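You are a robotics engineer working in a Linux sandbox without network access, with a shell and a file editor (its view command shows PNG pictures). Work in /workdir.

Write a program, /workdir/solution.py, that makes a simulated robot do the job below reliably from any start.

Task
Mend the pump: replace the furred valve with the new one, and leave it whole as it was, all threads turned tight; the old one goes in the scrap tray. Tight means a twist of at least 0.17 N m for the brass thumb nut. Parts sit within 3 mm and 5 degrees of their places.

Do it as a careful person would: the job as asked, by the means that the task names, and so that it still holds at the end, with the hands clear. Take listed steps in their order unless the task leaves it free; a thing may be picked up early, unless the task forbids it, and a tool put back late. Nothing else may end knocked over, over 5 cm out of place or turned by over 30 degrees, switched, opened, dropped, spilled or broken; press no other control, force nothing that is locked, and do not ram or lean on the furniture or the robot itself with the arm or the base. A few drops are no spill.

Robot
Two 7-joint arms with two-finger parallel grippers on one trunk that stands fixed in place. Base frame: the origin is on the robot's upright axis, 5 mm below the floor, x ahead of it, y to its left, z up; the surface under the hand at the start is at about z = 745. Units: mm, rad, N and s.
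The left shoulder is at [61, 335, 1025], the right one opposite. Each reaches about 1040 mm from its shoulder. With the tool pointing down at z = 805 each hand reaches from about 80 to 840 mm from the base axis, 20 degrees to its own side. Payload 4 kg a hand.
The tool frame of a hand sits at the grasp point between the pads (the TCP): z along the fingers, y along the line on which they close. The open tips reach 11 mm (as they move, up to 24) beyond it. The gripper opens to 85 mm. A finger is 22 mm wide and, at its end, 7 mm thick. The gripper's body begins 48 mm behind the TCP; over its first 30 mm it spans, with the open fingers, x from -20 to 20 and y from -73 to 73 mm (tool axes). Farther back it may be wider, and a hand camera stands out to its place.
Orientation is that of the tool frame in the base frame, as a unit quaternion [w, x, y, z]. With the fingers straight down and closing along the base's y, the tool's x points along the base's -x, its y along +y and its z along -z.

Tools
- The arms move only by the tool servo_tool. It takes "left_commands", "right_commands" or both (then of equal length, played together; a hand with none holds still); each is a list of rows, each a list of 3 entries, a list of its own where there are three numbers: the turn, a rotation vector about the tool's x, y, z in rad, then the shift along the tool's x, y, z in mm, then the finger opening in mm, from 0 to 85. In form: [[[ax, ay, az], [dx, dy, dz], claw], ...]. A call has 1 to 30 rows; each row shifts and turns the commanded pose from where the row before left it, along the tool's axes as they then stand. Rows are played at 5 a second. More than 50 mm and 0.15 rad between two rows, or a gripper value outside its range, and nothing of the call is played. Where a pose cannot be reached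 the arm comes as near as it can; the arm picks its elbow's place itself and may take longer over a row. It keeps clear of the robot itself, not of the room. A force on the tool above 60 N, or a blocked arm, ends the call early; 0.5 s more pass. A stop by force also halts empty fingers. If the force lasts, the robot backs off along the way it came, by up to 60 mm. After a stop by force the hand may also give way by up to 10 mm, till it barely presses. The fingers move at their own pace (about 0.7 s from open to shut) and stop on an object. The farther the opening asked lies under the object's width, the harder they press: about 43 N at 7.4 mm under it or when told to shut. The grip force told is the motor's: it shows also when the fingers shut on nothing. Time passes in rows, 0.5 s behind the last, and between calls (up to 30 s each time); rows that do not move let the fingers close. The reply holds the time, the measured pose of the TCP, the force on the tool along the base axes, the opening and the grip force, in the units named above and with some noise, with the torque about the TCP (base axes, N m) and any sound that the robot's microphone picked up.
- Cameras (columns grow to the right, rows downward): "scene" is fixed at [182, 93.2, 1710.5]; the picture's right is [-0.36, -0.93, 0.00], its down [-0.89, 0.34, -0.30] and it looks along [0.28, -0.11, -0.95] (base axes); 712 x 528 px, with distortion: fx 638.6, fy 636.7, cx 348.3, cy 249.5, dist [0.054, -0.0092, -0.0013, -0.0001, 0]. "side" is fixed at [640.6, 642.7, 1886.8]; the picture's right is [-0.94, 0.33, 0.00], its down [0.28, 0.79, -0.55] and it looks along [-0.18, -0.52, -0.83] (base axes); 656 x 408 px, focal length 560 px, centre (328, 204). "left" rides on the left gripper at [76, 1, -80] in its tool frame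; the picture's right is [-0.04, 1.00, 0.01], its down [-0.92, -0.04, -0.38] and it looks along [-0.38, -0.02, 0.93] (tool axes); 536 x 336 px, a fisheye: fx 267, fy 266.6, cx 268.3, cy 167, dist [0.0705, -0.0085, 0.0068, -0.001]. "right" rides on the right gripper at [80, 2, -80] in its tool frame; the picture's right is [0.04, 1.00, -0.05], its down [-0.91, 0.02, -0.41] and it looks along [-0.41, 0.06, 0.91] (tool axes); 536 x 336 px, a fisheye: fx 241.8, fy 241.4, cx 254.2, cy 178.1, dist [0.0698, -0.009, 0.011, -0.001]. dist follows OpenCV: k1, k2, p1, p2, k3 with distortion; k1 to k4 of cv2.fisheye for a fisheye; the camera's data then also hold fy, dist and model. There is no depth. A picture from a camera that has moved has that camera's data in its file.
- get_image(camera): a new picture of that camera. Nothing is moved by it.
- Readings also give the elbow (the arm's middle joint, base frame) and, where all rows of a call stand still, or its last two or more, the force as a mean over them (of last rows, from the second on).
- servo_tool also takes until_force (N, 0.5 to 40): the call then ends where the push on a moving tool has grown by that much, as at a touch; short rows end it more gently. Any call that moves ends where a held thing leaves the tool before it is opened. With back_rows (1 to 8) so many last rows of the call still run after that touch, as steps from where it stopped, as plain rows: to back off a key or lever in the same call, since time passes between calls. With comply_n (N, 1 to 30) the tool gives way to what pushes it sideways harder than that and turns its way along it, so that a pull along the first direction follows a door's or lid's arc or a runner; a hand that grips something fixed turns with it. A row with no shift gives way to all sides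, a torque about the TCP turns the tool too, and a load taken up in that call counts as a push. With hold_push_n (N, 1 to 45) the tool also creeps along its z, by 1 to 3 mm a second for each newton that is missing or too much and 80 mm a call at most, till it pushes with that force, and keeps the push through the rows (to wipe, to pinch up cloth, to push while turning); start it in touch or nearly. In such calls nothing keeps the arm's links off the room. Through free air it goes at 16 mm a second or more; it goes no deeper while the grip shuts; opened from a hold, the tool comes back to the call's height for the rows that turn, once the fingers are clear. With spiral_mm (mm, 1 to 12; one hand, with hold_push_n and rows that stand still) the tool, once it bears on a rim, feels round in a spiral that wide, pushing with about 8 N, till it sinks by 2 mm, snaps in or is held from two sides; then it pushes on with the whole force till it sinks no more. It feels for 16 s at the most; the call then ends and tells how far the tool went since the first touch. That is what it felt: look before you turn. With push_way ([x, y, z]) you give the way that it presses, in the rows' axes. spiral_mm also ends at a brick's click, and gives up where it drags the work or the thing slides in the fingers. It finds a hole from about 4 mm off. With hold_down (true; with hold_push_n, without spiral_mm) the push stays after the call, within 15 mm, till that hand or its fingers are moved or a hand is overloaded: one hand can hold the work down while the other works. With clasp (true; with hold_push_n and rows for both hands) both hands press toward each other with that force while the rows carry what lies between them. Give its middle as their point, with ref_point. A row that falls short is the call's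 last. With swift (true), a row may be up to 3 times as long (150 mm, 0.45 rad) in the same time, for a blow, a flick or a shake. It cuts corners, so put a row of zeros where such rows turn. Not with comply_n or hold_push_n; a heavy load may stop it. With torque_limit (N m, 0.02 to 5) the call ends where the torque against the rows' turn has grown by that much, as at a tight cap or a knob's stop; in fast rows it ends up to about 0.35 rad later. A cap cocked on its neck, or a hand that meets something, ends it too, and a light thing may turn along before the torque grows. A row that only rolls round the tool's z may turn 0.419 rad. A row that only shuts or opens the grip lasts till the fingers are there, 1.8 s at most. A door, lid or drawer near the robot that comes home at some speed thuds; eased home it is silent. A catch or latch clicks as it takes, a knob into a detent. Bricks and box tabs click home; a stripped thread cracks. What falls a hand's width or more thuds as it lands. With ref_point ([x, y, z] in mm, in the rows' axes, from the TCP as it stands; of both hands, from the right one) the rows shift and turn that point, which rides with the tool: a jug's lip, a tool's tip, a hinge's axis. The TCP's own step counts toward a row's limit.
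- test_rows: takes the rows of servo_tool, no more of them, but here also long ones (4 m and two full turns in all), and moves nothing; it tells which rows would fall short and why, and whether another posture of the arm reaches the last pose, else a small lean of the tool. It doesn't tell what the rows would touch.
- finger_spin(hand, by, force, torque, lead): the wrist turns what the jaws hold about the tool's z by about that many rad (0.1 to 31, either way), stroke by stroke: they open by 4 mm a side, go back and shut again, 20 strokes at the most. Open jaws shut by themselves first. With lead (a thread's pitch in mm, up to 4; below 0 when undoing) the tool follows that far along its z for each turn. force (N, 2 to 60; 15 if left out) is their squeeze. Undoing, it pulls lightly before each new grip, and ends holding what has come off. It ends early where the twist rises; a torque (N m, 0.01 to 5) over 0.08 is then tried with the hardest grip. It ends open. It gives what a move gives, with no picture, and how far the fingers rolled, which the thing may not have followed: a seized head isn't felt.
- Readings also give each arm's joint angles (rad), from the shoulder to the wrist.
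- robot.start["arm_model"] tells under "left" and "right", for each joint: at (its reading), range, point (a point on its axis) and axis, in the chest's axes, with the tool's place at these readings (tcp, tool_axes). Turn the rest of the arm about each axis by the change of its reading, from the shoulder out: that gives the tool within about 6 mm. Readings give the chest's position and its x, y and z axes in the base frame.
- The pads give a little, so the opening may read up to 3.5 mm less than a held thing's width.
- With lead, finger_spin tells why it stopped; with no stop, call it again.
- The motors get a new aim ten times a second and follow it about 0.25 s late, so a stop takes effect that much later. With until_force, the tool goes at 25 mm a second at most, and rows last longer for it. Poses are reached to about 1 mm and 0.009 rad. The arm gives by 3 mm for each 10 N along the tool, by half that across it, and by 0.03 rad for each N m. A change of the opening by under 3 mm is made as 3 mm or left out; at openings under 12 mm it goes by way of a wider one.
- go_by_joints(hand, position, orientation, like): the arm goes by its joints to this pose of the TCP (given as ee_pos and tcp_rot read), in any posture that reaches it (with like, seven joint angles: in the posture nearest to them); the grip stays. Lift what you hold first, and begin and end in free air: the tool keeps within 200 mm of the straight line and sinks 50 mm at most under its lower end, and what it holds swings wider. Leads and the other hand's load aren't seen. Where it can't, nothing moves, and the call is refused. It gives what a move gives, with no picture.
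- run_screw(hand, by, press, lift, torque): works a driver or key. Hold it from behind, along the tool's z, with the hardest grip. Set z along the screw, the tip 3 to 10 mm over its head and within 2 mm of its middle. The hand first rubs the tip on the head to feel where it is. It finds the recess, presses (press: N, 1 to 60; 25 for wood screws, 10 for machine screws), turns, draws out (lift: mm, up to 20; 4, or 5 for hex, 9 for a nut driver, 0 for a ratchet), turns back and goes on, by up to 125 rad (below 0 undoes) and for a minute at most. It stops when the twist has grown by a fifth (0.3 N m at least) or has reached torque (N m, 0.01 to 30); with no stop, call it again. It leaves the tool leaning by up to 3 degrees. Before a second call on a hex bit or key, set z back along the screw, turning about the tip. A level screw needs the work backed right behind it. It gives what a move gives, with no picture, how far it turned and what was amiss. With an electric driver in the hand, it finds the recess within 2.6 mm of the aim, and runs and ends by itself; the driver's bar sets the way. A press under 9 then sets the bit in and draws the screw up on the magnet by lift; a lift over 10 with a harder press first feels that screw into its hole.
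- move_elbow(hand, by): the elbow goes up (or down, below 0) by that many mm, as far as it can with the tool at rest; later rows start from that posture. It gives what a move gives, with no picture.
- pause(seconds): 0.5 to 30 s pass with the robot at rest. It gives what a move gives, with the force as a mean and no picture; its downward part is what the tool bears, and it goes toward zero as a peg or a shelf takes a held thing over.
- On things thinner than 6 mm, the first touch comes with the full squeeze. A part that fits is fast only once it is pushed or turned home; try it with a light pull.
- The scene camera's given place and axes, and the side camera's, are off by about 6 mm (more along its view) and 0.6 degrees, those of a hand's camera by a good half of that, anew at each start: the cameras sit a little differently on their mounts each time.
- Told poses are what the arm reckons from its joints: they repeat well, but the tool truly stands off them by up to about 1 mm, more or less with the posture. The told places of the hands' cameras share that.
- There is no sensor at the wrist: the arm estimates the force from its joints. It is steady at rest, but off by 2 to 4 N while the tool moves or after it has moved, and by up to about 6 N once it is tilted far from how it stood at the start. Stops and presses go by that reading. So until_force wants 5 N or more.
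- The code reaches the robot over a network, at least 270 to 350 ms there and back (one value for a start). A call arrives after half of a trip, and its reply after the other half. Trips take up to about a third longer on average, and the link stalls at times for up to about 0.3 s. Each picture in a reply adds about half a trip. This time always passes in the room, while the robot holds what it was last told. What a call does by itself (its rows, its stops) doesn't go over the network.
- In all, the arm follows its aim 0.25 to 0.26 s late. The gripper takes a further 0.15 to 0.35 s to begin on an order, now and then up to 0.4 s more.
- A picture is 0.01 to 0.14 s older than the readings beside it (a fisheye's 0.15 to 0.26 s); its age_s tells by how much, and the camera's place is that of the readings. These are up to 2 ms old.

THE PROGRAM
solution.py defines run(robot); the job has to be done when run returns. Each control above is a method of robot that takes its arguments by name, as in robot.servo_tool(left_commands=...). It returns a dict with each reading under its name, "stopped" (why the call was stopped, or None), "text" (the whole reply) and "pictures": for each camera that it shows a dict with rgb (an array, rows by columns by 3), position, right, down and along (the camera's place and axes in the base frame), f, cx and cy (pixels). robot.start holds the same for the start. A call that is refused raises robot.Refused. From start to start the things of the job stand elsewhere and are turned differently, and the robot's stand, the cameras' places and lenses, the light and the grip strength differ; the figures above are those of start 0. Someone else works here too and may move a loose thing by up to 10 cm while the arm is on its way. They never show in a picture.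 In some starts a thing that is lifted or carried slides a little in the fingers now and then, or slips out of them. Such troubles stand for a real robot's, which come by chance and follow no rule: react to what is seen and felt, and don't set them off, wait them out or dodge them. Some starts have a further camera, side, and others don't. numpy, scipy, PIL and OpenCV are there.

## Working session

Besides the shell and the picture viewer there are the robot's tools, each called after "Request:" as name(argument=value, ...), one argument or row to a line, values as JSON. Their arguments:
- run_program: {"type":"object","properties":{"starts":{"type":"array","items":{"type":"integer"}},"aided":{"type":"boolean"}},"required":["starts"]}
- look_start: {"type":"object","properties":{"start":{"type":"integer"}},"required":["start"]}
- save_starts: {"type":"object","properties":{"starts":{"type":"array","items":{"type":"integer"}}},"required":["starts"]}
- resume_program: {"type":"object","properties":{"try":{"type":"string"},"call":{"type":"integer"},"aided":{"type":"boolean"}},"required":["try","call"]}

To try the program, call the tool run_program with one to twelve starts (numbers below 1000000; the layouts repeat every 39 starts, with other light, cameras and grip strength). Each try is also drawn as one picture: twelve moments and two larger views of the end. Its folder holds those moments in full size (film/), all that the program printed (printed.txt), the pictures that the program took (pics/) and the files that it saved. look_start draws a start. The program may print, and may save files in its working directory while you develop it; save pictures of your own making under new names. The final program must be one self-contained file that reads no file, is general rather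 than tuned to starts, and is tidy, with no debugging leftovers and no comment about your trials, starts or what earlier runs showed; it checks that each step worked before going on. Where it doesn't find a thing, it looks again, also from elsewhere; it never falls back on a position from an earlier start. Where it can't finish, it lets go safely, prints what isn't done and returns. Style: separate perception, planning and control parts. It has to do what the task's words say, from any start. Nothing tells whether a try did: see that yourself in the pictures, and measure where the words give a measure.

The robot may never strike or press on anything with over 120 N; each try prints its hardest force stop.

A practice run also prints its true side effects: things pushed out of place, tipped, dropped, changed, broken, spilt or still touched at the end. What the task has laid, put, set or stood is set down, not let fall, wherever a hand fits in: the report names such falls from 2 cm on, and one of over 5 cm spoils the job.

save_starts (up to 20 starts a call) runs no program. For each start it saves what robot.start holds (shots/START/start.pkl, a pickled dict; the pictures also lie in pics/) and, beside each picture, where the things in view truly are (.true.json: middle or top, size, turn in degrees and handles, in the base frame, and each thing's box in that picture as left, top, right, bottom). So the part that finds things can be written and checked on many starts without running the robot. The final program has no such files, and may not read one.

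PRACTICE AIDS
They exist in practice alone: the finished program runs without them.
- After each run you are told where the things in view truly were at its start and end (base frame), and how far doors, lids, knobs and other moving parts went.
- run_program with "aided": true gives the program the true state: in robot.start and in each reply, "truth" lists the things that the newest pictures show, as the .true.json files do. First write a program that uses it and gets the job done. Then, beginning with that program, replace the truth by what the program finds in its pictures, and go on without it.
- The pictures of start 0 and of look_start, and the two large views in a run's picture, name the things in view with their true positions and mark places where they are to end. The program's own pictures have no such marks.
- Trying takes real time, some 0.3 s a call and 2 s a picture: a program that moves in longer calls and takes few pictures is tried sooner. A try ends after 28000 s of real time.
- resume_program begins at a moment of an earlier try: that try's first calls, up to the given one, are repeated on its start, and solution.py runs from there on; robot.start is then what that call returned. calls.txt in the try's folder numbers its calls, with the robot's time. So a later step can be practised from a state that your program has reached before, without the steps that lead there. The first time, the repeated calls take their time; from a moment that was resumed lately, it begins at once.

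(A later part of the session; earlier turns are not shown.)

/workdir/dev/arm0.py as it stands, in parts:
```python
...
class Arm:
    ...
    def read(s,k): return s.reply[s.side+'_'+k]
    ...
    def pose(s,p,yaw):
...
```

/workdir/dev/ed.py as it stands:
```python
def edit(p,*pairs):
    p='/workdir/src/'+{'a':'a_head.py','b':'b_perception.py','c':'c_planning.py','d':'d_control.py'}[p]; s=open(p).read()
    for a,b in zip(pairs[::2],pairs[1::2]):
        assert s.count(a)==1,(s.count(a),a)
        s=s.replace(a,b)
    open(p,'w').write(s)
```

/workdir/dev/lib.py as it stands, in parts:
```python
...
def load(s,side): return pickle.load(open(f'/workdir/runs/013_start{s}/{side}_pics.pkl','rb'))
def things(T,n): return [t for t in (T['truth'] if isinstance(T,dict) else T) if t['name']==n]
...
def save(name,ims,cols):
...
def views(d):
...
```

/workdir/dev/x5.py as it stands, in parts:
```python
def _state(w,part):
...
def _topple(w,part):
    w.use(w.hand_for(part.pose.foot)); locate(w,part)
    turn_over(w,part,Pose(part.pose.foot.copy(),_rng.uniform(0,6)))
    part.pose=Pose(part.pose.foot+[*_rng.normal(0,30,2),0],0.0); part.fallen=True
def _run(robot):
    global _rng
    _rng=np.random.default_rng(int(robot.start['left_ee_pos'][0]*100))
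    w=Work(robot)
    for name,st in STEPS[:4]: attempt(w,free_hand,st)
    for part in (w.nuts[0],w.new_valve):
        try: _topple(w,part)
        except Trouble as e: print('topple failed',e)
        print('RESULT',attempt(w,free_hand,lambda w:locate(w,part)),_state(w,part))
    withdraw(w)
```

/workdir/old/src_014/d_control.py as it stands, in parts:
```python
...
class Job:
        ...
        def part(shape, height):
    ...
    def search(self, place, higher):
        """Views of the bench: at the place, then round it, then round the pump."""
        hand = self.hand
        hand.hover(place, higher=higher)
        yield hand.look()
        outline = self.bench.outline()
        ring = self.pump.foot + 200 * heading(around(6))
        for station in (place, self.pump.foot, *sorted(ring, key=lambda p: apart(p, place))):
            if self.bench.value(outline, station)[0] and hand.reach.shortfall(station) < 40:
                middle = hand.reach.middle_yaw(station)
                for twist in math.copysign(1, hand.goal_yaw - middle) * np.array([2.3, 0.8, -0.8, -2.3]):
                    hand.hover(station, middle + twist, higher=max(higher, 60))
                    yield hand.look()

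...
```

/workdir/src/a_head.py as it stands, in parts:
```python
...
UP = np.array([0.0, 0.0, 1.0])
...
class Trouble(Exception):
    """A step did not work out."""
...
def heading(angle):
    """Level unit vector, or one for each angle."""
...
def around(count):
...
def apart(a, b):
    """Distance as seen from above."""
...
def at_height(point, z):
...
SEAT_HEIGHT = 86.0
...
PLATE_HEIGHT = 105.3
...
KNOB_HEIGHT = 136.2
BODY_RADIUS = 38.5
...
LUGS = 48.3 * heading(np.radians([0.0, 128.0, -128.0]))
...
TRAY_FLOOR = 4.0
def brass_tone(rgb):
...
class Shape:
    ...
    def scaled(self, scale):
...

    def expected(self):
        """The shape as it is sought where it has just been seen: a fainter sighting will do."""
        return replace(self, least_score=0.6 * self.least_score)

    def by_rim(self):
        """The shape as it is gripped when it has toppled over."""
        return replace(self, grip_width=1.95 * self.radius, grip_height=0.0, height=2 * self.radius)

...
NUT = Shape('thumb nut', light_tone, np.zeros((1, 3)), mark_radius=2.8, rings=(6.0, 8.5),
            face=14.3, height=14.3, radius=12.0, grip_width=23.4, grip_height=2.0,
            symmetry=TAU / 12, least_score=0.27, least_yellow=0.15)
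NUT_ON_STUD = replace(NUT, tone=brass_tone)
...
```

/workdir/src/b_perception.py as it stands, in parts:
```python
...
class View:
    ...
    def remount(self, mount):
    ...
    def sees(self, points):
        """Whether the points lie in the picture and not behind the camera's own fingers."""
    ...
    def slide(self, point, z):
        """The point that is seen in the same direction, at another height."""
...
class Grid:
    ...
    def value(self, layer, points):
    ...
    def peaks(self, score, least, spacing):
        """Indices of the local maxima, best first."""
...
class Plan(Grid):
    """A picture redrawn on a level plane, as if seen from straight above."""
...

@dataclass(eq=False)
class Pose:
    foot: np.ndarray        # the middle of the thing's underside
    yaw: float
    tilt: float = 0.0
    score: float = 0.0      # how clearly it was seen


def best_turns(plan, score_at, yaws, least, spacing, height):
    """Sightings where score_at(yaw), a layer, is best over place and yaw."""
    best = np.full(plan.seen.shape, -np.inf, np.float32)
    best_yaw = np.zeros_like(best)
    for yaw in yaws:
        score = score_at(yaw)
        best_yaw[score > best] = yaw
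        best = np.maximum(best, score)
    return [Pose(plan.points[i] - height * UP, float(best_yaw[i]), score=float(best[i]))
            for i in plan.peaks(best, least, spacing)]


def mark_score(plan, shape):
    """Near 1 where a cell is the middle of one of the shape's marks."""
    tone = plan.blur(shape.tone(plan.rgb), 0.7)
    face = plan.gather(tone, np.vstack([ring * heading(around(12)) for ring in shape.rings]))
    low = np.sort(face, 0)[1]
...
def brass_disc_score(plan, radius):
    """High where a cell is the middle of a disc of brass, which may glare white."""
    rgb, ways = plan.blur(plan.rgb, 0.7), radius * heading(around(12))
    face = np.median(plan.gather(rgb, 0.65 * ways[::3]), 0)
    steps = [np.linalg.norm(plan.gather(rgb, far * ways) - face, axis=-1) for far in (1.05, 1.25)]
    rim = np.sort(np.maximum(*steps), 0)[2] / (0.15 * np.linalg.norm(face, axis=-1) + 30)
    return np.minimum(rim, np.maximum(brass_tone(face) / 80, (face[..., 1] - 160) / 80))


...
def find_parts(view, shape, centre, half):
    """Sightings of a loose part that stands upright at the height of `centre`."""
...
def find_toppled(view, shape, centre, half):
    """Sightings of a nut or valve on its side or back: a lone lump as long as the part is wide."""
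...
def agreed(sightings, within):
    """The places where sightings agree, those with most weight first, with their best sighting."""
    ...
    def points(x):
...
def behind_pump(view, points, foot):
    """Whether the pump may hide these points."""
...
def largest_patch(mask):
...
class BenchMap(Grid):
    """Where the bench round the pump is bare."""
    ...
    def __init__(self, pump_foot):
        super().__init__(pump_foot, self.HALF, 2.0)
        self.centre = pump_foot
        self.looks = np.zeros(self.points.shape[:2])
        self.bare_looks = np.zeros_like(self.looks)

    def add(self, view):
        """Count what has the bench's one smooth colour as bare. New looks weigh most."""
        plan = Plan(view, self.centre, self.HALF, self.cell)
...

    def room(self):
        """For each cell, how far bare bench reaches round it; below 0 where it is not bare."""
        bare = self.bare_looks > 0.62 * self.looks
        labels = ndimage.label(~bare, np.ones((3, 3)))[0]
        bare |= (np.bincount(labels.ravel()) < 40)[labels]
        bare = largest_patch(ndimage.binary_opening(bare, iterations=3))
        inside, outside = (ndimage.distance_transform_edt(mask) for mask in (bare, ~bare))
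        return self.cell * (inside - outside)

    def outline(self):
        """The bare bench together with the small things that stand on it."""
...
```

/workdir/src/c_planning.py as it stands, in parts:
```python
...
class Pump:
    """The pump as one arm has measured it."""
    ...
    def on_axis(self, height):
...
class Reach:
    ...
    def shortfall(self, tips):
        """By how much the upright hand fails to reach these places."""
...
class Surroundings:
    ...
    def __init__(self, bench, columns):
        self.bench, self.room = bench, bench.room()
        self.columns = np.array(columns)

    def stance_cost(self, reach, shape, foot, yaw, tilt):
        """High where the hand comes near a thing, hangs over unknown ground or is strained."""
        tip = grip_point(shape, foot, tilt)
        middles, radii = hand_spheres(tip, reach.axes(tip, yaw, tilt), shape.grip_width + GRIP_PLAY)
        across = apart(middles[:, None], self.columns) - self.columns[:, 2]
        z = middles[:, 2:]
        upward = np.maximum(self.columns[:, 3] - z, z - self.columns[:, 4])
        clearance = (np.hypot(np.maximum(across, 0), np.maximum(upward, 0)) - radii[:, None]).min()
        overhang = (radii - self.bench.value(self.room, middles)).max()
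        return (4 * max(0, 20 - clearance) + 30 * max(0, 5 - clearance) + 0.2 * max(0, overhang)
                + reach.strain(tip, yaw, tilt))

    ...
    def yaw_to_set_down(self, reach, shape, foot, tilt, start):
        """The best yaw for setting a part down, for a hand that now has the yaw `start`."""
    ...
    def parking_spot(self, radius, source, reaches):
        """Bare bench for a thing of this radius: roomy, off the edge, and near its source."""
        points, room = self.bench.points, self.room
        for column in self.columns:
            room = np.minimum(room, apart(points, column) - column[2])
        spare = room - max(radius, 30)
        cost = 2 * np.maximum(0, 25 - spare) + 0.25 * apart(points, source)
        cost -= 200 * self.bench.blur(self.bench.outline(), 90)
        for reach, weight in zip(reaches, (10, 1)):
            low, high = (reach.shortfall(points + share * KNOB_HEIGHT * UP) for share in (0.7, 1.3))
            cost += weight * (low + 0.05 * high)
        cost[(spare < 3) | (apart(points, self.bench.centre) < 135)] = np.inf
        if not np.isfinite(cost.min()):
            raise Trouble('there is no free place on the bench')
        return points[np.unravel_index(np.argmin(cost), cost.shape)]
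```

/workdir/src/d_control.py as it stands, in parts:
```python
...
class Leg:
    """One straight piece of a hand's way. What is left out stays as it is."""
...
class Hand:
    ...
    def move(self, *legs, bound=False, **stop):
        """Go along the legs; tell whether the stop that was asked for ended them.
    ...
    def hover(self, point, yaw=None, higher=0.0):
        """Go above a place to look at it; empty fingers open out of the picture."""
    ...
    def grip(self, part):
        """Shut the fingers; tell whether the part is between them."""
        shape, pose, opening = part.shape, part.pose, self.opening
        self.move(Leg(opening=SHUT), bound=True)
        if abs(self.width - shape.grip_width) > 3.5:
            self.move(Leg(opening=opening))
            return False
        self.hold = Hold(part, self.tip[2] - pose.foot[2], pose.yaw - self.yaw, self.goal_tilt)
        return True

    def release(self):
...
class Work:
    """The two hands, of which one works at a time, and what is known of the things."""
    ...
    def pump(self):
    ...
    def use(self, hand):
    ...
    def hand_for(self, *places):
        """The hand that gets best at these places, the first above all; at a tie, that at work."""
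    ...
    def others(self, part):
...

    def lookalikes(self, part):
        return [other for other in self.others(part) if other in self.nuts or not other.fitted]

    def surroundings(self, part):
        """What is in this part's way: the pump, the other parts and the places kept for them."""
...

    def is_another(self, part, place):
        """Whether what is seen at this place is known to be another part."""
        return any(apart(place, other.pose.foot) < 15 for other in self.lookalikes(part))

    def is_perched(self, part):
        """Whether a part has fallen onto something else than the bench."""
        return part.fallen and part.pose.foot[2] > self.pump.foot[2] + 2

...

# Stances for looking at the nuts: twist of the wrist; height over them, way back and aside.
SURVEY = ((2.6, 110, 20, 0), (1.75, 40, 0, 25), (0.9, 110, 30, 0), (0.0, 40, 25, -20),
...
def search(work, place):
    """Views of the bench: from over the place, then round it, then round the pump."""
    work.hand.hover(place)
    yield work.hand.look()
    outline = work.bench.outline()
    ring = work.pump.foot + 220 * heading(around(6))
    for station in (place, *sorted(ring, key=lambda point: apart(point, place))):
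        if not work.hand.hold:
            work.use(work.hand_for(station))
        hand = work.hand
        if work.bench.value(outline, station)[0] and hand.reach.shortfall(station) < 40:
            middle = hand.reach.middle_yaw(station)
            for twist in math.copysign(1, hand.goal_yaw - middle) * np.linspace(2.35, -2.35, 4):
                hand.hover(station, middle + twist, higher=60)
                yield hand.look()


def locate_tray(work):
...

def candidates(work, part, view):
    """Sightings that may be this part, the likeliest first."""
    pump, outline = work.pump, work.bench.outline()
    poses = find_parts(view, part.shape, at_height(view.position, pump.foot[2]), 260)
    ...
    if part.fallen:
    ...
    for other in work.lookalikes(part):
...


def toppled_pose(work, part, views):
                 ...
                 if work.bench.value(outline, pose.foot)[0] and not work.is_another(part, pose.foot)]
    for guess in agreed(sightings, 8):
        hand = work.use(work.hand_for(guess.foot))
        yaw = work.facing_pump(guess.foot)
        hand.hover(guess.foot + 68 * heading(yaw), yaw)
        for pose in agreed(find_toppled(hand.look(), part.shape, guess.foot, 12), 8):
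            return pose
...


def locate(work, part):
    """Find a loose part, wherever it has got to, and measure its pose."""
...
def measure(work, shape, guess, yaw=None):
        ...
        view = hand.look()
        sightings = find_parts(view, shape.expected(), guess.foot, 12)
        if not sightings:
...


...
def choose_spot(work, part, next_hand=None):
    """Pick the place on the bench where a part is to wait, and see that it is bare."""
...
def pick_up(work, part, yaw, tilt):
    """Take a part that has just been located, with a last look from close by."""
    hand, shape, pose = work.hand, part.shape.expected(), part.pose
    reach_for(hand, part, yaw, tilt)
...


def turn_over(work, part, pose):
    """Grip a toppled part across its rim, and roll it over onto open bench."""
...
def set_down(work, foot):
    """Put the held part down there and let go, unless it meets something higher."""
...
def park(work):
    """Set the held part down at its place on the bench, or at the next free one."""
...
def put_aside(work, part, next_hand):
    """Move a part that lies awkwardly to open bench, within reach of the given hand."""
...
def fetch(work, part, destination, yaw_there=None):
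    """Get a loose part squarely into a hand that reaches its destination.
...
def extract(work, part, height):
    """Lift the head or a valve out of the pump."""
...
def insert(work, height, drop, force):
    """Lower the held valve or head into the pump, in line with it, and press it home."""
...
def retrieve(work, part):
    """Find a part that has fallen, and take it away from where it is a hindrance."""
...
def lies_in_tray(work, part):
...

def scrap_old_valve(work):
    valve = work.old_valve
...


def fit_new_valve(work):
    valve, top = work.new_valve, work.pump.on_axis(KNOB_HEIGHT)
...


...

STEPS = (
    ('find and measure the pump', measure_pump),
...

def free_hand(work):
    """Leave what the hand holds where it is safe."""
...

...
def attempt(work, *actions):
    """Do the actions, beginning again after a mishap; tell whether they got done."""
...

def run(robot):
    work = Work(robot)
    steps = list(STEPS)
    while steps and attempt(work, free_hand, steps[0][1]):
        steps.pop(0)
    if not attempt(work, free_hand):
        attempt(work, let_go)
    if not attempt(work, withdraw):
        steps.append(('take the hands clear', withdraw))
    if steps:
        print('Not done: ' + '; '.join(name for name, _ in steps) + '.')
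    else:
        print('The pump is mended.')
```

```bash
cd /workdir && for s in 20 17 23; do grep  "> measure \|< measure \|> locate\|attempt" runs/023_start$s/log.txt | cut -c1-120 | sed -n 9,34p; echo; done
```

```text
  75  226.2  > locate thumb nut
  77  229.4   > measure thumb nut Pose([722.4 117.5 733.8] yaw 0.0 tilt 0.0 s0.70)
  81  234.7   < measure Pose([722.7 117.7 733.6] yaw 0.0 tilt 0.0 s0.00)
  97  269.0  > attempt free_hand <lambda>
  97  269.0   > locate thumb nut
  99  271.0    > measure thumb nut Pose([715.2 192.4 733.8] yaw 0.0 tilt 0.0 s0.33)
 105  284.9    > measure thumb nut Pose([667.2  59.7 733.8] yaw 0.0 tilt 0.0 s0.27)
 125  325.0    > measure thumb nut Pose([665.2  60.2 733.8] yaw 0.0 tilt 0.0 s0.31)
 140  358.6    > measure thumb nut Pose([605.3  20.8 732.8] yaw 0.0 tilt 0.0 s0.28)
 145  365.8    < measure Pose([606.9  17.9 729.1] yaw 0.0 tilt 0.0 s0.00)
 145  365.8  < attempt True
 148  373.6  > locate new valve
 150  378.0   > measure new valve Pose([627.6 159.  733.8] yaw 53.2 tilt 0.0 s0.43)
 155  389.8   < measure Pose([628.2 159.2 732.3] yaw 51.5 tilt 2.8 s0.00)
 167  423.3  > attempt free_hand <lambda>
 167  423.3   > locate new valve
 169  428.0   > locate new valve
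 171  429.5    > measure new valve Pose([630.6 140.9 733.8] yaw 48.4 tilt 0.0 s0.44)
 175  433.7    < measure Pose([631.4 140.2 731.8] yaw 49.0 tilt 2.7 s0.00)
 175  433.7  < attempt True

  73  215.5  > locate thumb nut
  75  218.8   > measure thumb nut Pose([587.7 131.5 745.6] yaw 0.0 tilt 0.0 s0.53)
  79  224.6   < measure Pose([588.  131.9 746.4] yaw 0.0 tilt 0.0 s0.00)
  92  256.9  > attempt free_hand <lambda>
  96  267.9   > locate thumb nut
 111  299.0    > measure thumb nut Pose([ 645.  -311.6  745.6] yaw 0.0 tilt 0.0 s0.40)
 113  302.1    > measure thumb nut Pose([ 659.  -374.6  745.6] yaw 0.0 tilt 0.0 s0.31)
 117  307.5    > measure thumb nut Pose([ 618.6 -335.1  745.6] yaw 0.0 tilt 0.0 s0.67)
 121  313.5    > measure thumb nut Pose([ 634.6 -400.1  745.6] yaw 0.0 tilt 0.0 s0.64)
 132  338.8    > measure thumb nut Pose([ 561.4 -324.7  746.1] yaw 0.0 tilt 0.0 s0.71)
 134  342.3    > measure thumb nut Pose([ 577.4 -390.7  746.1] yaw 0.0 tilt 0.0 s0.53)
 136  344.1    > measure thumb nut Pose([ 594.4 -453.7  746.1] yaw 0.0 tilt 0.0 s0.36)
 140  351.8    > measure thumb nut Pose([483.2 -95.1 746.1] yaw 0.0 tilt 0.0 s0.39)
 144  360.7    > measure thumb nut Pose([555.2 -55.1 746.1] yaw 0.0 tilt 0.0 s0.31)
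 148  365.0    < measure Pose([550.6 -53.8 739.8] yaw 0.0 tilt 0.0 s0.00)
 148  365.0    > measure thumb nut Pose([615.2 -41.1 746.1] yaw 0.0 tilt 0.0 s0.30)
 152  370.3    < measure Pose([611.  -36.8 733.5] yaw 0.0 tilt 0.0 s0.00)
 154  377.3    > measure thumb nut Pose([ 599.9 -351.9  746.1] yaw 0.0 tilt 0.0 s0.45)
 163  397.9    > measure thumb nut Pose([529.3  43.2 746.1] yaw 0.0 tilt 0.0 s0.32)
 167  405.3    < measure Pose([527.1  39.2 742. ] yaw 0.0 tilt 0.0 s0.00)
 167  405.3  < attempt True
 169  407.3  > locate new valve
 171  409.5   > measure new valve Pose([493.5 125.8 746.1] yaw 15.3 tilt 0.0 s0.41)
 175  413.8   < measure Pose([493.8 125.7 744.4] yaw 16.3 tilt 2.7 s0.00)
 193  467.2  > attempt free_hand <lambda>
 193  467.2   > locate new valve

  80  238.4  > locate thumb nut
  82  241.6   > measure thumb nut Pose([634.8 -23.6 743.4] yaw 0.0 tilt 0.0 s0.74)
  86  248.8   < measure Pose([635.2 -23.2 743.4] yaw 0.0 tilt 0.0 s0.00)
  96  266.3  > attempt free_hand <lambda>
  96  266.3   > locate thumb nut
 106  285.9    > measure thumb nut Pose([553.8 -48.4 743.4] yaw 0.0 tilt 0.0 s0.27)
 129  344.1    > measure thumb nut Pose([646.1  25.6 743.4] yaw 0.0 tilt 0.0 s0.46)
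 132  350.5    > measure thumb nut Pose([555.1 -52.4 743.4] yaw 0.0 tilt 0.0 s0.28)
 134  353.2    > measure thumb nut Pose([500.1 -87.4 743.4] yaw 0.0 tilt 0.0 s0.29)
 140  366.2    > measure thumb nut Pose([ 629.5 -355.4  743.4] yaw 0.0 tilt 0.0 s0.51)
 146  376.3    > measure thumb nut Pose([497.7  35.3 743.4] yaw 0.0 tilt 0.0 s0.35)
 150  386.6    > measure thumb nut Pose([499.3  38.  743.4] yaw 0.0 tilt 0.0 s0.31)
 154  392.4    < measure Pose([498.9  33.2 734.6] yaw 0.0 tilt 0.0 s0.00)
 158  399.1    > measure thumb nut Pose([528.7  88.5 743.4] yaw 0.0 tilt 0.0 s0.28)
 162  407.8    > measure thumb nut Pose([534.7 -44.9 849.7] yaw 0.0 tilt 0.0 s0.33)
 166  418.7    > measure thumb nut Pose([498.  -86.6 743.4] yaw 0.0 tilt 0.0 s0.28)
 176  440.6    > measure thumb nut Pose([443.4  -2.5 743.4] yaw 0.0 tilt 0.0 s0.29)
 194  494.8   > locate thumb nut
 199  504.1    > measure thumb nut Pose([554.1 -47.4 743.4] yaw 0.0 tilt 0.0 s0.31)
 201  511.1    > measure thumb nut Pose([501.1  34.6 743.4] yaw 0.0 tilt 0.0 s0.30)
 230  573.4    > measure thumb nut Pose([647.1  26.1 743.4] yaw 0.0 tilt 0.0 s0.36)
 232  578.7    > measure thumb nut Pose([500.1 -86.9 743.4] yaw 0.0 tilt 0.0 s0.27)
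 234  583.2    > measure thumb nut Pose([ 664.1 -372.9  743.4] yaw 0.0 tilt 0.0 s0.40)
 238  591.5    > measure thumb nut Pose([ 637.1 -379.4  743.4] yaw 0.0 tilt 0.0 s0.35)
 242  599.3    > measure thumb nut Pose([ 628.4 -355.6  743.4] yaw 0.0 tilt 0.0 s0.56)
 244  601.9    > measure thumb nut Pose([ 676.4 -386.6  743.4] yaw 0.0 tilt 0.0 s0.51)
```

```bash
cd /workdir && cat > dev/t36.py <<'E'
import re,glob,sys,numpy as np,collections
D=collections.defaultdict(list)
for f in sorted(sum((glob.glob(a) for a in sys.argv[1:]),[])):
    g=None
    for l in open(f):
        m=re.search(r'> measure (.*?) Pose\(\[(.*?)\]',l)
        if m: g=(m[1],np.array(m[2].split(),float))
        m=re.search(r'< measure Pose\(\[(.*?)\]',l)
        if m and g[1][2]<770: D[g[0]].append(round(float(m[1].split()[2])-g[1][2],1))
for k,v in D.items(): v=np.sort(v); print(k,len(v),v[:22],np.median(v),v[-8:])
E
python3 dev/t36.py 'runs/01[5-8]_*/log.txt' 'runs/022_*/log.txt'; python3 dev/t36.py 'runs/023_*/log.txt'; cat > /tmp/t.py <<'E'
import sys; sys.path[:0]=['/workdir','/workdir/dev']
from lib import *
ims=[]
for d,c in (('023_start20',[606.9,17.9,729.1]),('023_start17',[527.1,39.2,742]),('023_start17',[618.6,-335.1,745.6]),('023_start23',[499,33,735])):
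    c=np.array(c)
    for q in [q for q in views(d) if q['tag']=='measure' and apart(q['tip'],c)<55][:2]:
        ims.append(Plan(q['v'],c+14*UP,60,0.4).rgb)
save('/tmp/a.png',ims,4)
E
python3 /tmp/t.py
```

```text
furred valve 75 [-2.2 -1.7 -1.6 -1.5 -1.3 -1.1  0.   0.1  0.1  0.3  0.4  0.4  0.4  0.4
  0.8  1.1  1.2  1.3  1.6  1.7  1.7  1.8] 2.5 [ 4.7  4.8  5.3  5.7  7.3  7.6  9.2 11. ]
new valve 62 [-3.1 -2.9 -2.8 -2.8 -2.7 -2.5 -2.5 -2.1 -2.1 -2.  -2.  -1.7 -1.7 -1.6
 -1.6 -1.6 -1.5 -1.5 -1.5 -1.5 -1.5 -1.4] -1.1 [0.1 0.2 0.8 0.9 0.9 0.9 1.3 1.3]
pump head 48 [-3.5 -2.2 -2.1 -2.1 -2.1 -2.  -1.8 -1.8 -1.7 -1.6 -1.6 -1.5 -1.5 -1.4
 -1.4 -1.3 -1.2 -1.2 -1.2 -1.1 -1.  -0.9] -0.8 [-0.2 -0.1 -0.1  0.   0.   0.1  0.1  0.6]
thumb nut 123 [-3.1 -2.6 -2.5 -2.4 -2.4 -2.2 -2.2 -2.2 -2.  -1.9 -1.9 -1.8 -1.8 -1.6
 -1.6 -1.5 -1.5 -1.5 -1.5 -1.4 -1.4 -1.4] -0.6 [1.2 1.3 1.3 1.3 1.4 1.5 2.  2.2]
thumb nut 22 [-12.6 -12.4  -8.8  -6.3  -6.3  -6.   -4.1  -3.7  -2.9  -2.5  -2.1  -0.9
  -0.8  -0.6  -0.4  -0.2  -0.2   0.    0.2   0.7   0.8   1.7] -1.5 [-0.4 -0.2 -0.2  0.   0.2  0.7  0.8  1.7]
new valve 14 [-2.3 -2.1 -2.  -2.  -1.7 -1.6 -1.5 -1.1 -0.9 -0.7 -0.1  0.   0.6  0.7] -1.3 [-1.5 -1.1 -0.9 -0.7 -0.1  0.   0.6  0.7]
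```

View /tmp/a.png

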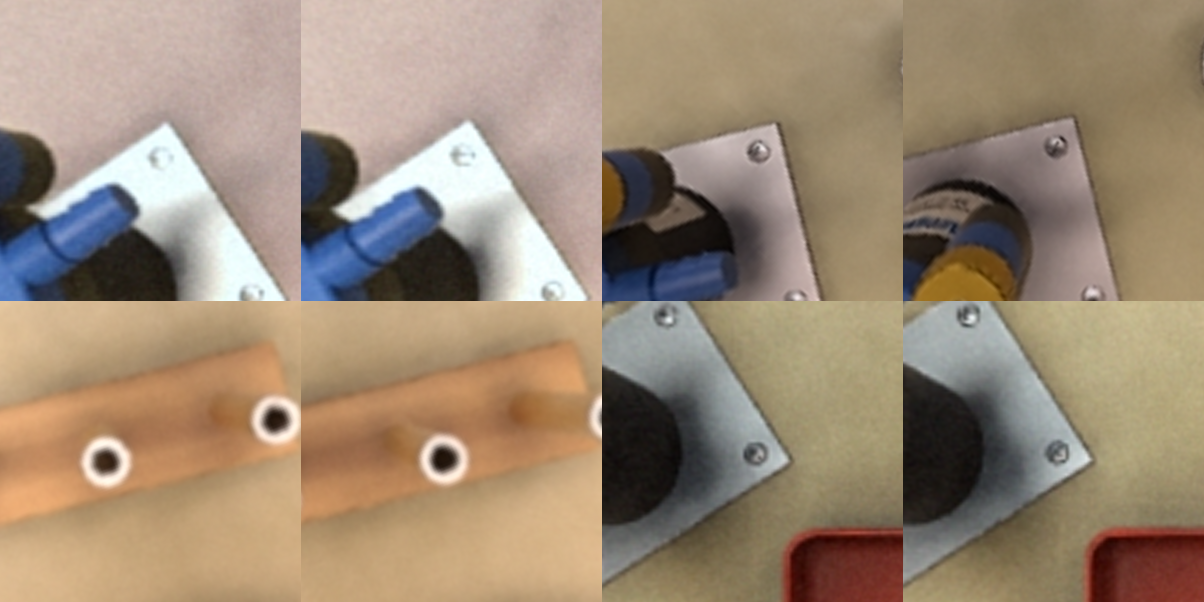

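```bash
cd /workdir && cat > dev/t37.py <<'E'
import sys; sys.path[:0]=['/workdir','/workdir/dev']
from lib import *
from multiprocessing import Pool
def job(d):
    out=[]; A=views(d[5:]); pump=Pump(**[q['pump'] for q in A if q['pump']][-1]); foot=pump.foot
    B=BenchMap(foot)
    for q in A[:7]: q['v'].remount(A[6]['mount']); B.add(q['v'])
    O=B.outline(); sh=NUT.scaled(pump.scale)
    for i,q in enumerate(A):
        if q['tag'] not in('search','measure','pick_up') or not q['truth']: continue
        v=q['v']; p=Plan(v,at_height(v.position,foot[2])+sh.face*UP,272,1.0)
        m=mark_score(p,sh); b=ndimage.maximum_filter(brass_disc_score(p,sh.radius),3)
        T=[(v.slide(np.array(t['centre'])+7*UP,foot[2]+sh.face),t) for t in things(q,'brass thumb nut')]
        for c,t in T:
            if t['centre'][2]<foot[2]+12 and t['tilt']!=90 and v.sees(c+16*heading(around(8))).all() and apart(c,v.position)<260 and not behind_pump(v,c,foot):
                k=np.unravel_index(np.argmax(m*(apart(p.points,c)<5)),m.shape); out.append((1,q['tag'],m[k],b[k],apart(c,v.position),d,i,c))
        for k in p.peaks(np.minimum(m,2*b),0.25,10):
            c=p.points[k]
            if all(apart(c,x)>25 for x,_ in T) and B.value(O,c)[0]:
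                near=[t['name'] for t in q['truth'] if 'centre' in t and apart(v.slide(c,t['centre'][2]+t['size'][2]/2),t['centre'])<max(t['size'][:2])/2+8]
                out.append((0,q['tag'],m[k],b[k],apart(c,v.position),d,i,near[:1]))
    return out
R=sum(Pool(8).map(job,sorted(glob.glob('runs/01[78]_*')+glob.glob('runs/023_*'))),[])
pickle.dump(R,open('/tmp/R.pkl','wb'))
E
nproc; time python3 dev/t37.py; cat > /tmp/t.py <<'E'
import pickle,numpy as np,collections
np.set_printoptions(precision=2,suppress=True,linewidth=200)
R=pickle.load(open('/tmp/R.pkl','rb'))
for lo,hi in((0,110),(110,180),(180,260)):
    X=np.array([r[2:4] for r in R if r[0] and lo<=r[4]<hi]); print(lo,len(X),'m',np.percentile(X[:,0],[0,1,5,25,50]),'b',np.percentile(X[:,1],[0,1,5,25,50]))
for name,f in (('old',lambda m,b:min(m,b)>0.27),('new',lambda m,b:min(m,2*b)>0.36),('n2',lambda m,b:min(m,2*b)>0.42)):
    print(name,np.mean([f(*r[2:4]) for r in R if r[0]]),collections.Counter(str(r[7]) for r in R if not r[0] and f(*r[2:4])))
E
python3 /tmp/t.py
```

```text
2
0 432 m [0.44 0.46 0.5  0.6  0.65] b [0.29 0.47 0.71 0.98 1.13]
110 246 m [0.44 0.46 0.51 0.6  0.66] b [0.56 0.58 0.79 1.04 1.19]
180 184 m [0.37 0.39 0.44 0.55 0.63] b [0.43 0.53 0.68 1.03 1.2 ]
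old 1.0 Counter({"['spacer tube']": 273, '[]': 131, "['furred valve']": 88, "['valve']": 21, "['leaflet']": 19, "['pump head']": 17, "['scrap tray']": 5, "['spacer holder']": 4, "['thumb nut']": 4, "['sealing washer']": 1, "['vent dome']": 1})
new 1.0 Counter({"['spacer tube']": 290, '[]': 9, "['pump head']": 7, "['sealing washer']": 7, "['thumb nut']": 7, "['furred valve']": 4, "['leaflet']": 3, "['valve']": 2, "['scrap tray']": 1, "['vent dome']": 1})
n2 0.9930394431554525 Counter({"['spacer tube']": 283, "['thumb nut']": 7, "['sealing washer']": 5, "['pump head']": 3, '[]': 3, "['leaflet']": 1})
real	3m47.542s
user	6m39.604s
sys	0m47.455s
```

```bash
cd /workdir && cat > /tmp/e.py <<'E'
import sys; sys.path.insert(0,'/workdir/dev')
from ed import edit
edit('a','''    def expected(self):
        """The shape as it is sought where it has just been seen: a fainter sighting will do."""
        return replace(self, least_score=0.6 * self.least_score)

''','','least_score=0.27','least_score=0.35',
'''        return replace(self, grip_width=1.95 * self.radius, grip_height=0.0, height=2 * self.radius)''',
'''        width = 1.95 * self.radius
        return replace(self, height=width, grip_width=width, grip_height=0.0)''')
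edit('b','''    rim = np.sort(np.maximum(*steps), 0)[2] / (0.15 * np.linalg.norm(face, axis=-1) + 30)
    return np.minimum(rim, np.maximum(brass_tone(face) / 80, (face[..., 1] - 160) / 80))
''','''    rim = np.sort(np.maximum(*steps), 0)[2] / (0.075 * np.linalg.norm(face, axis=-1) + 15)
    colour = np.maximum(brass_tone(face), face[..., 1] - 160) / 60
    return ndimage.maximum_filter(np.minimum(rim, colour), 3)
''')
edit('d','shape.expected(), guess','shape, guess','part.shape.expected(), part.pose','part.shape, part.pose',
'''    def is_another(self, part, place):
        """Whether what is seen at this place is known to be another part."""
        return any(apart(place, other.pose.foot) < 15 for other in self.lookalikes(part))

''','','''    def lookalikes(self, part):
        return [other for other in self.others(part) if other in self.nuts or not other.fitted]

''','')
s=open('/workdir/src/d_control.py').read()
a=s.index('def candidates'); b=s.index('    for guess in agreed(sightings, 8)')
s=s[:a]+'''def unexplained(work, part, view, poses):
    """Those of the sightings that are on the bench, and not of another part."""
    outline = work.bench.outline()
    for other in work.others(part):
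        top = other.pose.foot + other.shape.face * UP
        if other in work.nuts or not other.fitted:
            poses = [pose for pose in poses if 0.8 * min(other.shape.radius, BODY_RADIUS)
                     < apart(view.slide(pose.foot + part.shape.face * UP, top[2]), top)]
    return [pose for pose in poses if work.bench.value(outline, pose.foot)[0]]


def candidates(work, part, view):
    """Sightings that may be this part, upright, the likeliest first."""
    pump = work.pump
    poses = find_parts(view, part.shape, at_height(view.position, pump.foot[2]), SIGHT)
    if part.fallen:
        poses += [pose for pose in find_parts(view, part.shape, pump.on_axis(PLATE_HEIGHT), 60)
                  if apart(pose.foot, pump.foot) < 60]
    return sorted(unexplained(work, part, view, poses),
                  key=lambda pose: apart(pose.foot, part.pose.foot) - 200 * pose.score)


def toppled_pose(work, part, views):
    """Look straight down at the lumps in these views that may be the part; tell its pose."""
    sightings = []
    for view in views:
        poses = find_toppled(view, part.shape, at_height(view.position, work.pump.foot[2]), SIGHT)
        sightings += unexplained(work, part, view, poses)
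'''+s[b:]
open('/workdir/src/d_control.py','w').write(s)
edit('d','''# Stances for looking at the nuts''','''SIGHT = 260.0               # how far to the side a hand's camera makes out a part
CAMERA_OFFSET = 70.0        # the tip is about this far beyond what lies under the camera

# Stances for looking at the nuts''','guess.foot + 68 * heading(yaw)','guess.foot + CAMERA_OFFSET * heading(yaw)')
E
python3 /tmp/e.py; cat > /tmp/t.py <<'E'
import sys; sys.path[:0]=['/workdir','/workdir/dev']
from lib import *
ims=[]
for d in sorted(glob.glob('runs/022_*')):
    A=views(d[5:]); pump=Pump(**[q['pump'] for q in A if q['pump']][-1]); foot=pump.foot
    B=BenchMap(foot)
    for q in A[:7]: q['v'].remount(A[6]['mount']); B.add(q['v'])
    for q in A:
        if q['tag']=='choose_spot': B.add(q['v'])
    r=B.room(); ims.append(np.dstack([(r>0)*150,B.outline()*150,(apart(B.points,foot)<60)*200.])[::-1,::-1][::2,::2])
save('/tmp/a.png',ims,6)
E
python3 /tmp/t.py
```

```text
(no output)
```

View /tmp/a.png

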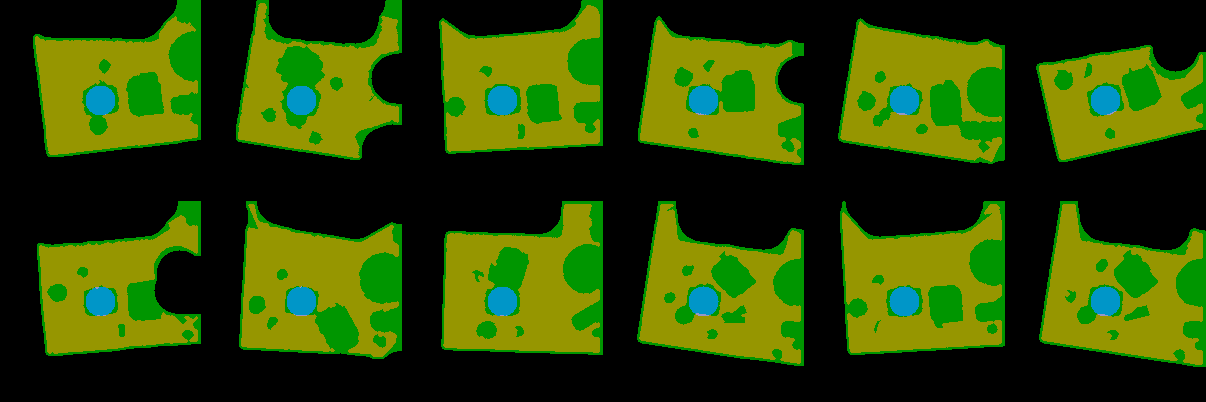

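```bash
cd /workdir && cat > /tmp/e.py <<'E'
import sys; sys.path.insert(0,'/workdir/dev')
from ed import edit
s=open('/workdir/src/b_perception.py').read()
a=s.index('    def room(self):')
s=s[:a].rstrip()+'''
        self.update()

    def update(self):
        bare = self.bare_looks > 0.62 * self.looks
        labels = ndimage.label(~bare, np.ones((3, 3)))[0]
        bare |= (np.bincount(labels.ravel()) < 40)[labels]
        bare = largest_patch(ndimage.binary_opening(bare, iterations=3))
        inside, outside = (ndimage.distance_transform_edt(mask) for mask in (bare, ~bare))
        self.room = self.cell * (inside - outside)
        self.outline = self.cell * ndimage.distance_transform_edt(self.room > -100) > 90


'''
open('/workdir/src/b_perception.py','w').write(s)
edit('b','''        self.bare_looks = np.zeros_like(self.looks)
''','''        self.bare_looks = np.zeros_like(self.looks)
        self.room = np.zeros_like(self.looks)       # how far bare bench reaches round each cell
        self.outline = np.zeros_like(self.looks)    # the bare bench with the small things on it
''')
edit('c','''        self.bench, self.room = bench, bench.room()
        self.columns = np.array(columns)''','''        self.bench, self.columns = bench, np.array(columns)''',
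'self.bench.value(self.room, middles)','self.bench.value(self.bench.room, middles)',
'self.bench.points, self.room','self.bench.points, self.bench.room','self.bench.outline()','self.bench.outline')
edit('d','''    def is_perched(self, part):''','''    def is_open(self, place):
        """Whether the place is on the open part of the bench, where a hand may hover."""
        return (self.bench.value(self.bench.outline, place)[0] > 0
                or apart([self.pump.foot, self.tray.foot], place).min() < 80)

    def is_perched(self, part):''',
'''    outline = work.bench.outline()
    ring =''','''    ring =''','work.bench.value(outline, station)[0]','work.is_open(station)',
'''    outline = work.bench.outline()
    for other''','''    for other''','work.bench.value(outline, pose.foot)[0]','work.is_open(pose.foot)')
s=open('/workdir/src/d_control.py').read()
a=s.index('def scrap_old_valve'); b=s.index('def fit_new_valve')
s=s[:a]+'''def lay_in_tray(work):
    locate_tray(work)
    if not set_down(work, at_height(work.tray.foot, work.pump.foot[2] + TRAY_FLOOR)):
        raise Trouble('something is in the way in the scrap tray')


def remove_old_valve(work):
    """Take the valve to the tray, or to where the other hand can if the tray is too far."""
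    valve, tray = work.old_valve, work.tray.foot
    if valve.fitted:
        hand = work.use(work.hand_for(work.pump.on_axis(KNOB_HEIGHT), tray))
        if hand.reach.shortfall(tray) > 25:
            choose_spot(work, valve, work.hand_for(tray))
            extract(work, valve, SEAT_HEIGHT)
            park(work)
        else:
            extract(work, valve, SEAT_HEIGHT)
            lay_in_tray(work)
    retrieve(work, valve)


def scrap_old_valve(work):
    valve = work.old_valve
    if valve.fallen or not lies_in_tray(work, valve):
        fetch(work, valve, work.tray.foot)
        lay_in_tray(work)
        if not lies_in_tray(work, valve):
            raise Trouble('the furred valve is not in the tray')


'''+s[b:]
a=s.index('STEPS = ('); b=s.index('def free_hand')
s=s[:a]+'''@dataclass
class Step:
    name: str
    action: Callable
    vital: bool = True      # whether the steps after it depend on it


STEPS = (
    Step('find and measure the pump', measure_pump),
    Step('measure the pump with the other arm', show_other_hand),
    Step('find the new valve and the scrap tray', find_supplies),
    *(Step(f'take off thumb nut {i + 1}', partial(remove_nut, index=i)) for i in range(len(LUGS))),
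    Step('take off the pump head', remove_head),
    Step('take out the furred valve', remove_old_valve),
    Step('get the furred valve into the scrap tray', scrap_old_valve, vital=False),
    Step('fit the new valve', fit_new_valve),
    Step('fit the pump head', fit_head),
    *(Step(f'screw on thumb nut {i + 1}', partial(fit_nut, index=i), vital=False)
      for i in range(len(LUGS))),
    Step('see that the furred valve is still in the tray', scrap_old_valve),
)


'''+s[b:]
a=s.index('def run(robot)')
s=s[:a]+'''def run(robot):
    work, undone = Work(robot), []
    for step in STEPS:
        if any(earlier.vital for earlier in undone) or not attempt(work, free_hand, step.action):
            undone.append(step)
    if not attempt(work, free_hand):
        attempt(work, let_go)
    if not attempt(work, withdraw):
        undone.append(Step('take the hands clear', withdraw))
    if undone:
        print('Not done: ' + '; '.join(step.name for step in undone) + '.')
    else:
        print('The pump is mended.')
'''
open('/workdir/src/d_control.py','w').write(s)
E
python3 /tmp/e.py; sed -i 's/for name,st in STEPS\[:4\]: attempt(w,free_hand,st)/for st in STEPS[:4]: attempt(w,free_hand,st.action)/' dev/x5.py; python3 - <<'E'
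s=open('/workdir/dev/x5.py').read()
s=s.replace("    turn_over(w,part,Pose(part.pose.foot.copy(),_rng.uniform(0,6)))\n","""    if part is w.new_valve:
        put_aside(w,part,w.hand); locate(w,part); h=w.hand; S=w.surroundings(part)
        yaw=S.yaw_to_set_down(h.reach,part.shape,part.pose.foot,-0.9,h.goal_yaw); f=part.pose.foot.copy()
        pick_up(w,part,yaw,0.5); h.move(Leg(to=f+45*UP,tilt=-0.95)); h.move(Leg(rise=_rng.choice([-12,-5,10]))); h.release(); print(' dropped',_state(w,part))
    else: turn_over(w,part,Pose(part.pose.foot.copy(),_rng.uniform(0,6)))
""").replace("def _run(robot):","ATTEMPTS=4\ndef _run(robot):").replace("<70]","<70 and t['centre'][2]<800]")
open('/workdir/dev/x5.py','w').write(s)
E
sh dev/build.sh dev/x5.py
```

```text
1839 solution.py
```

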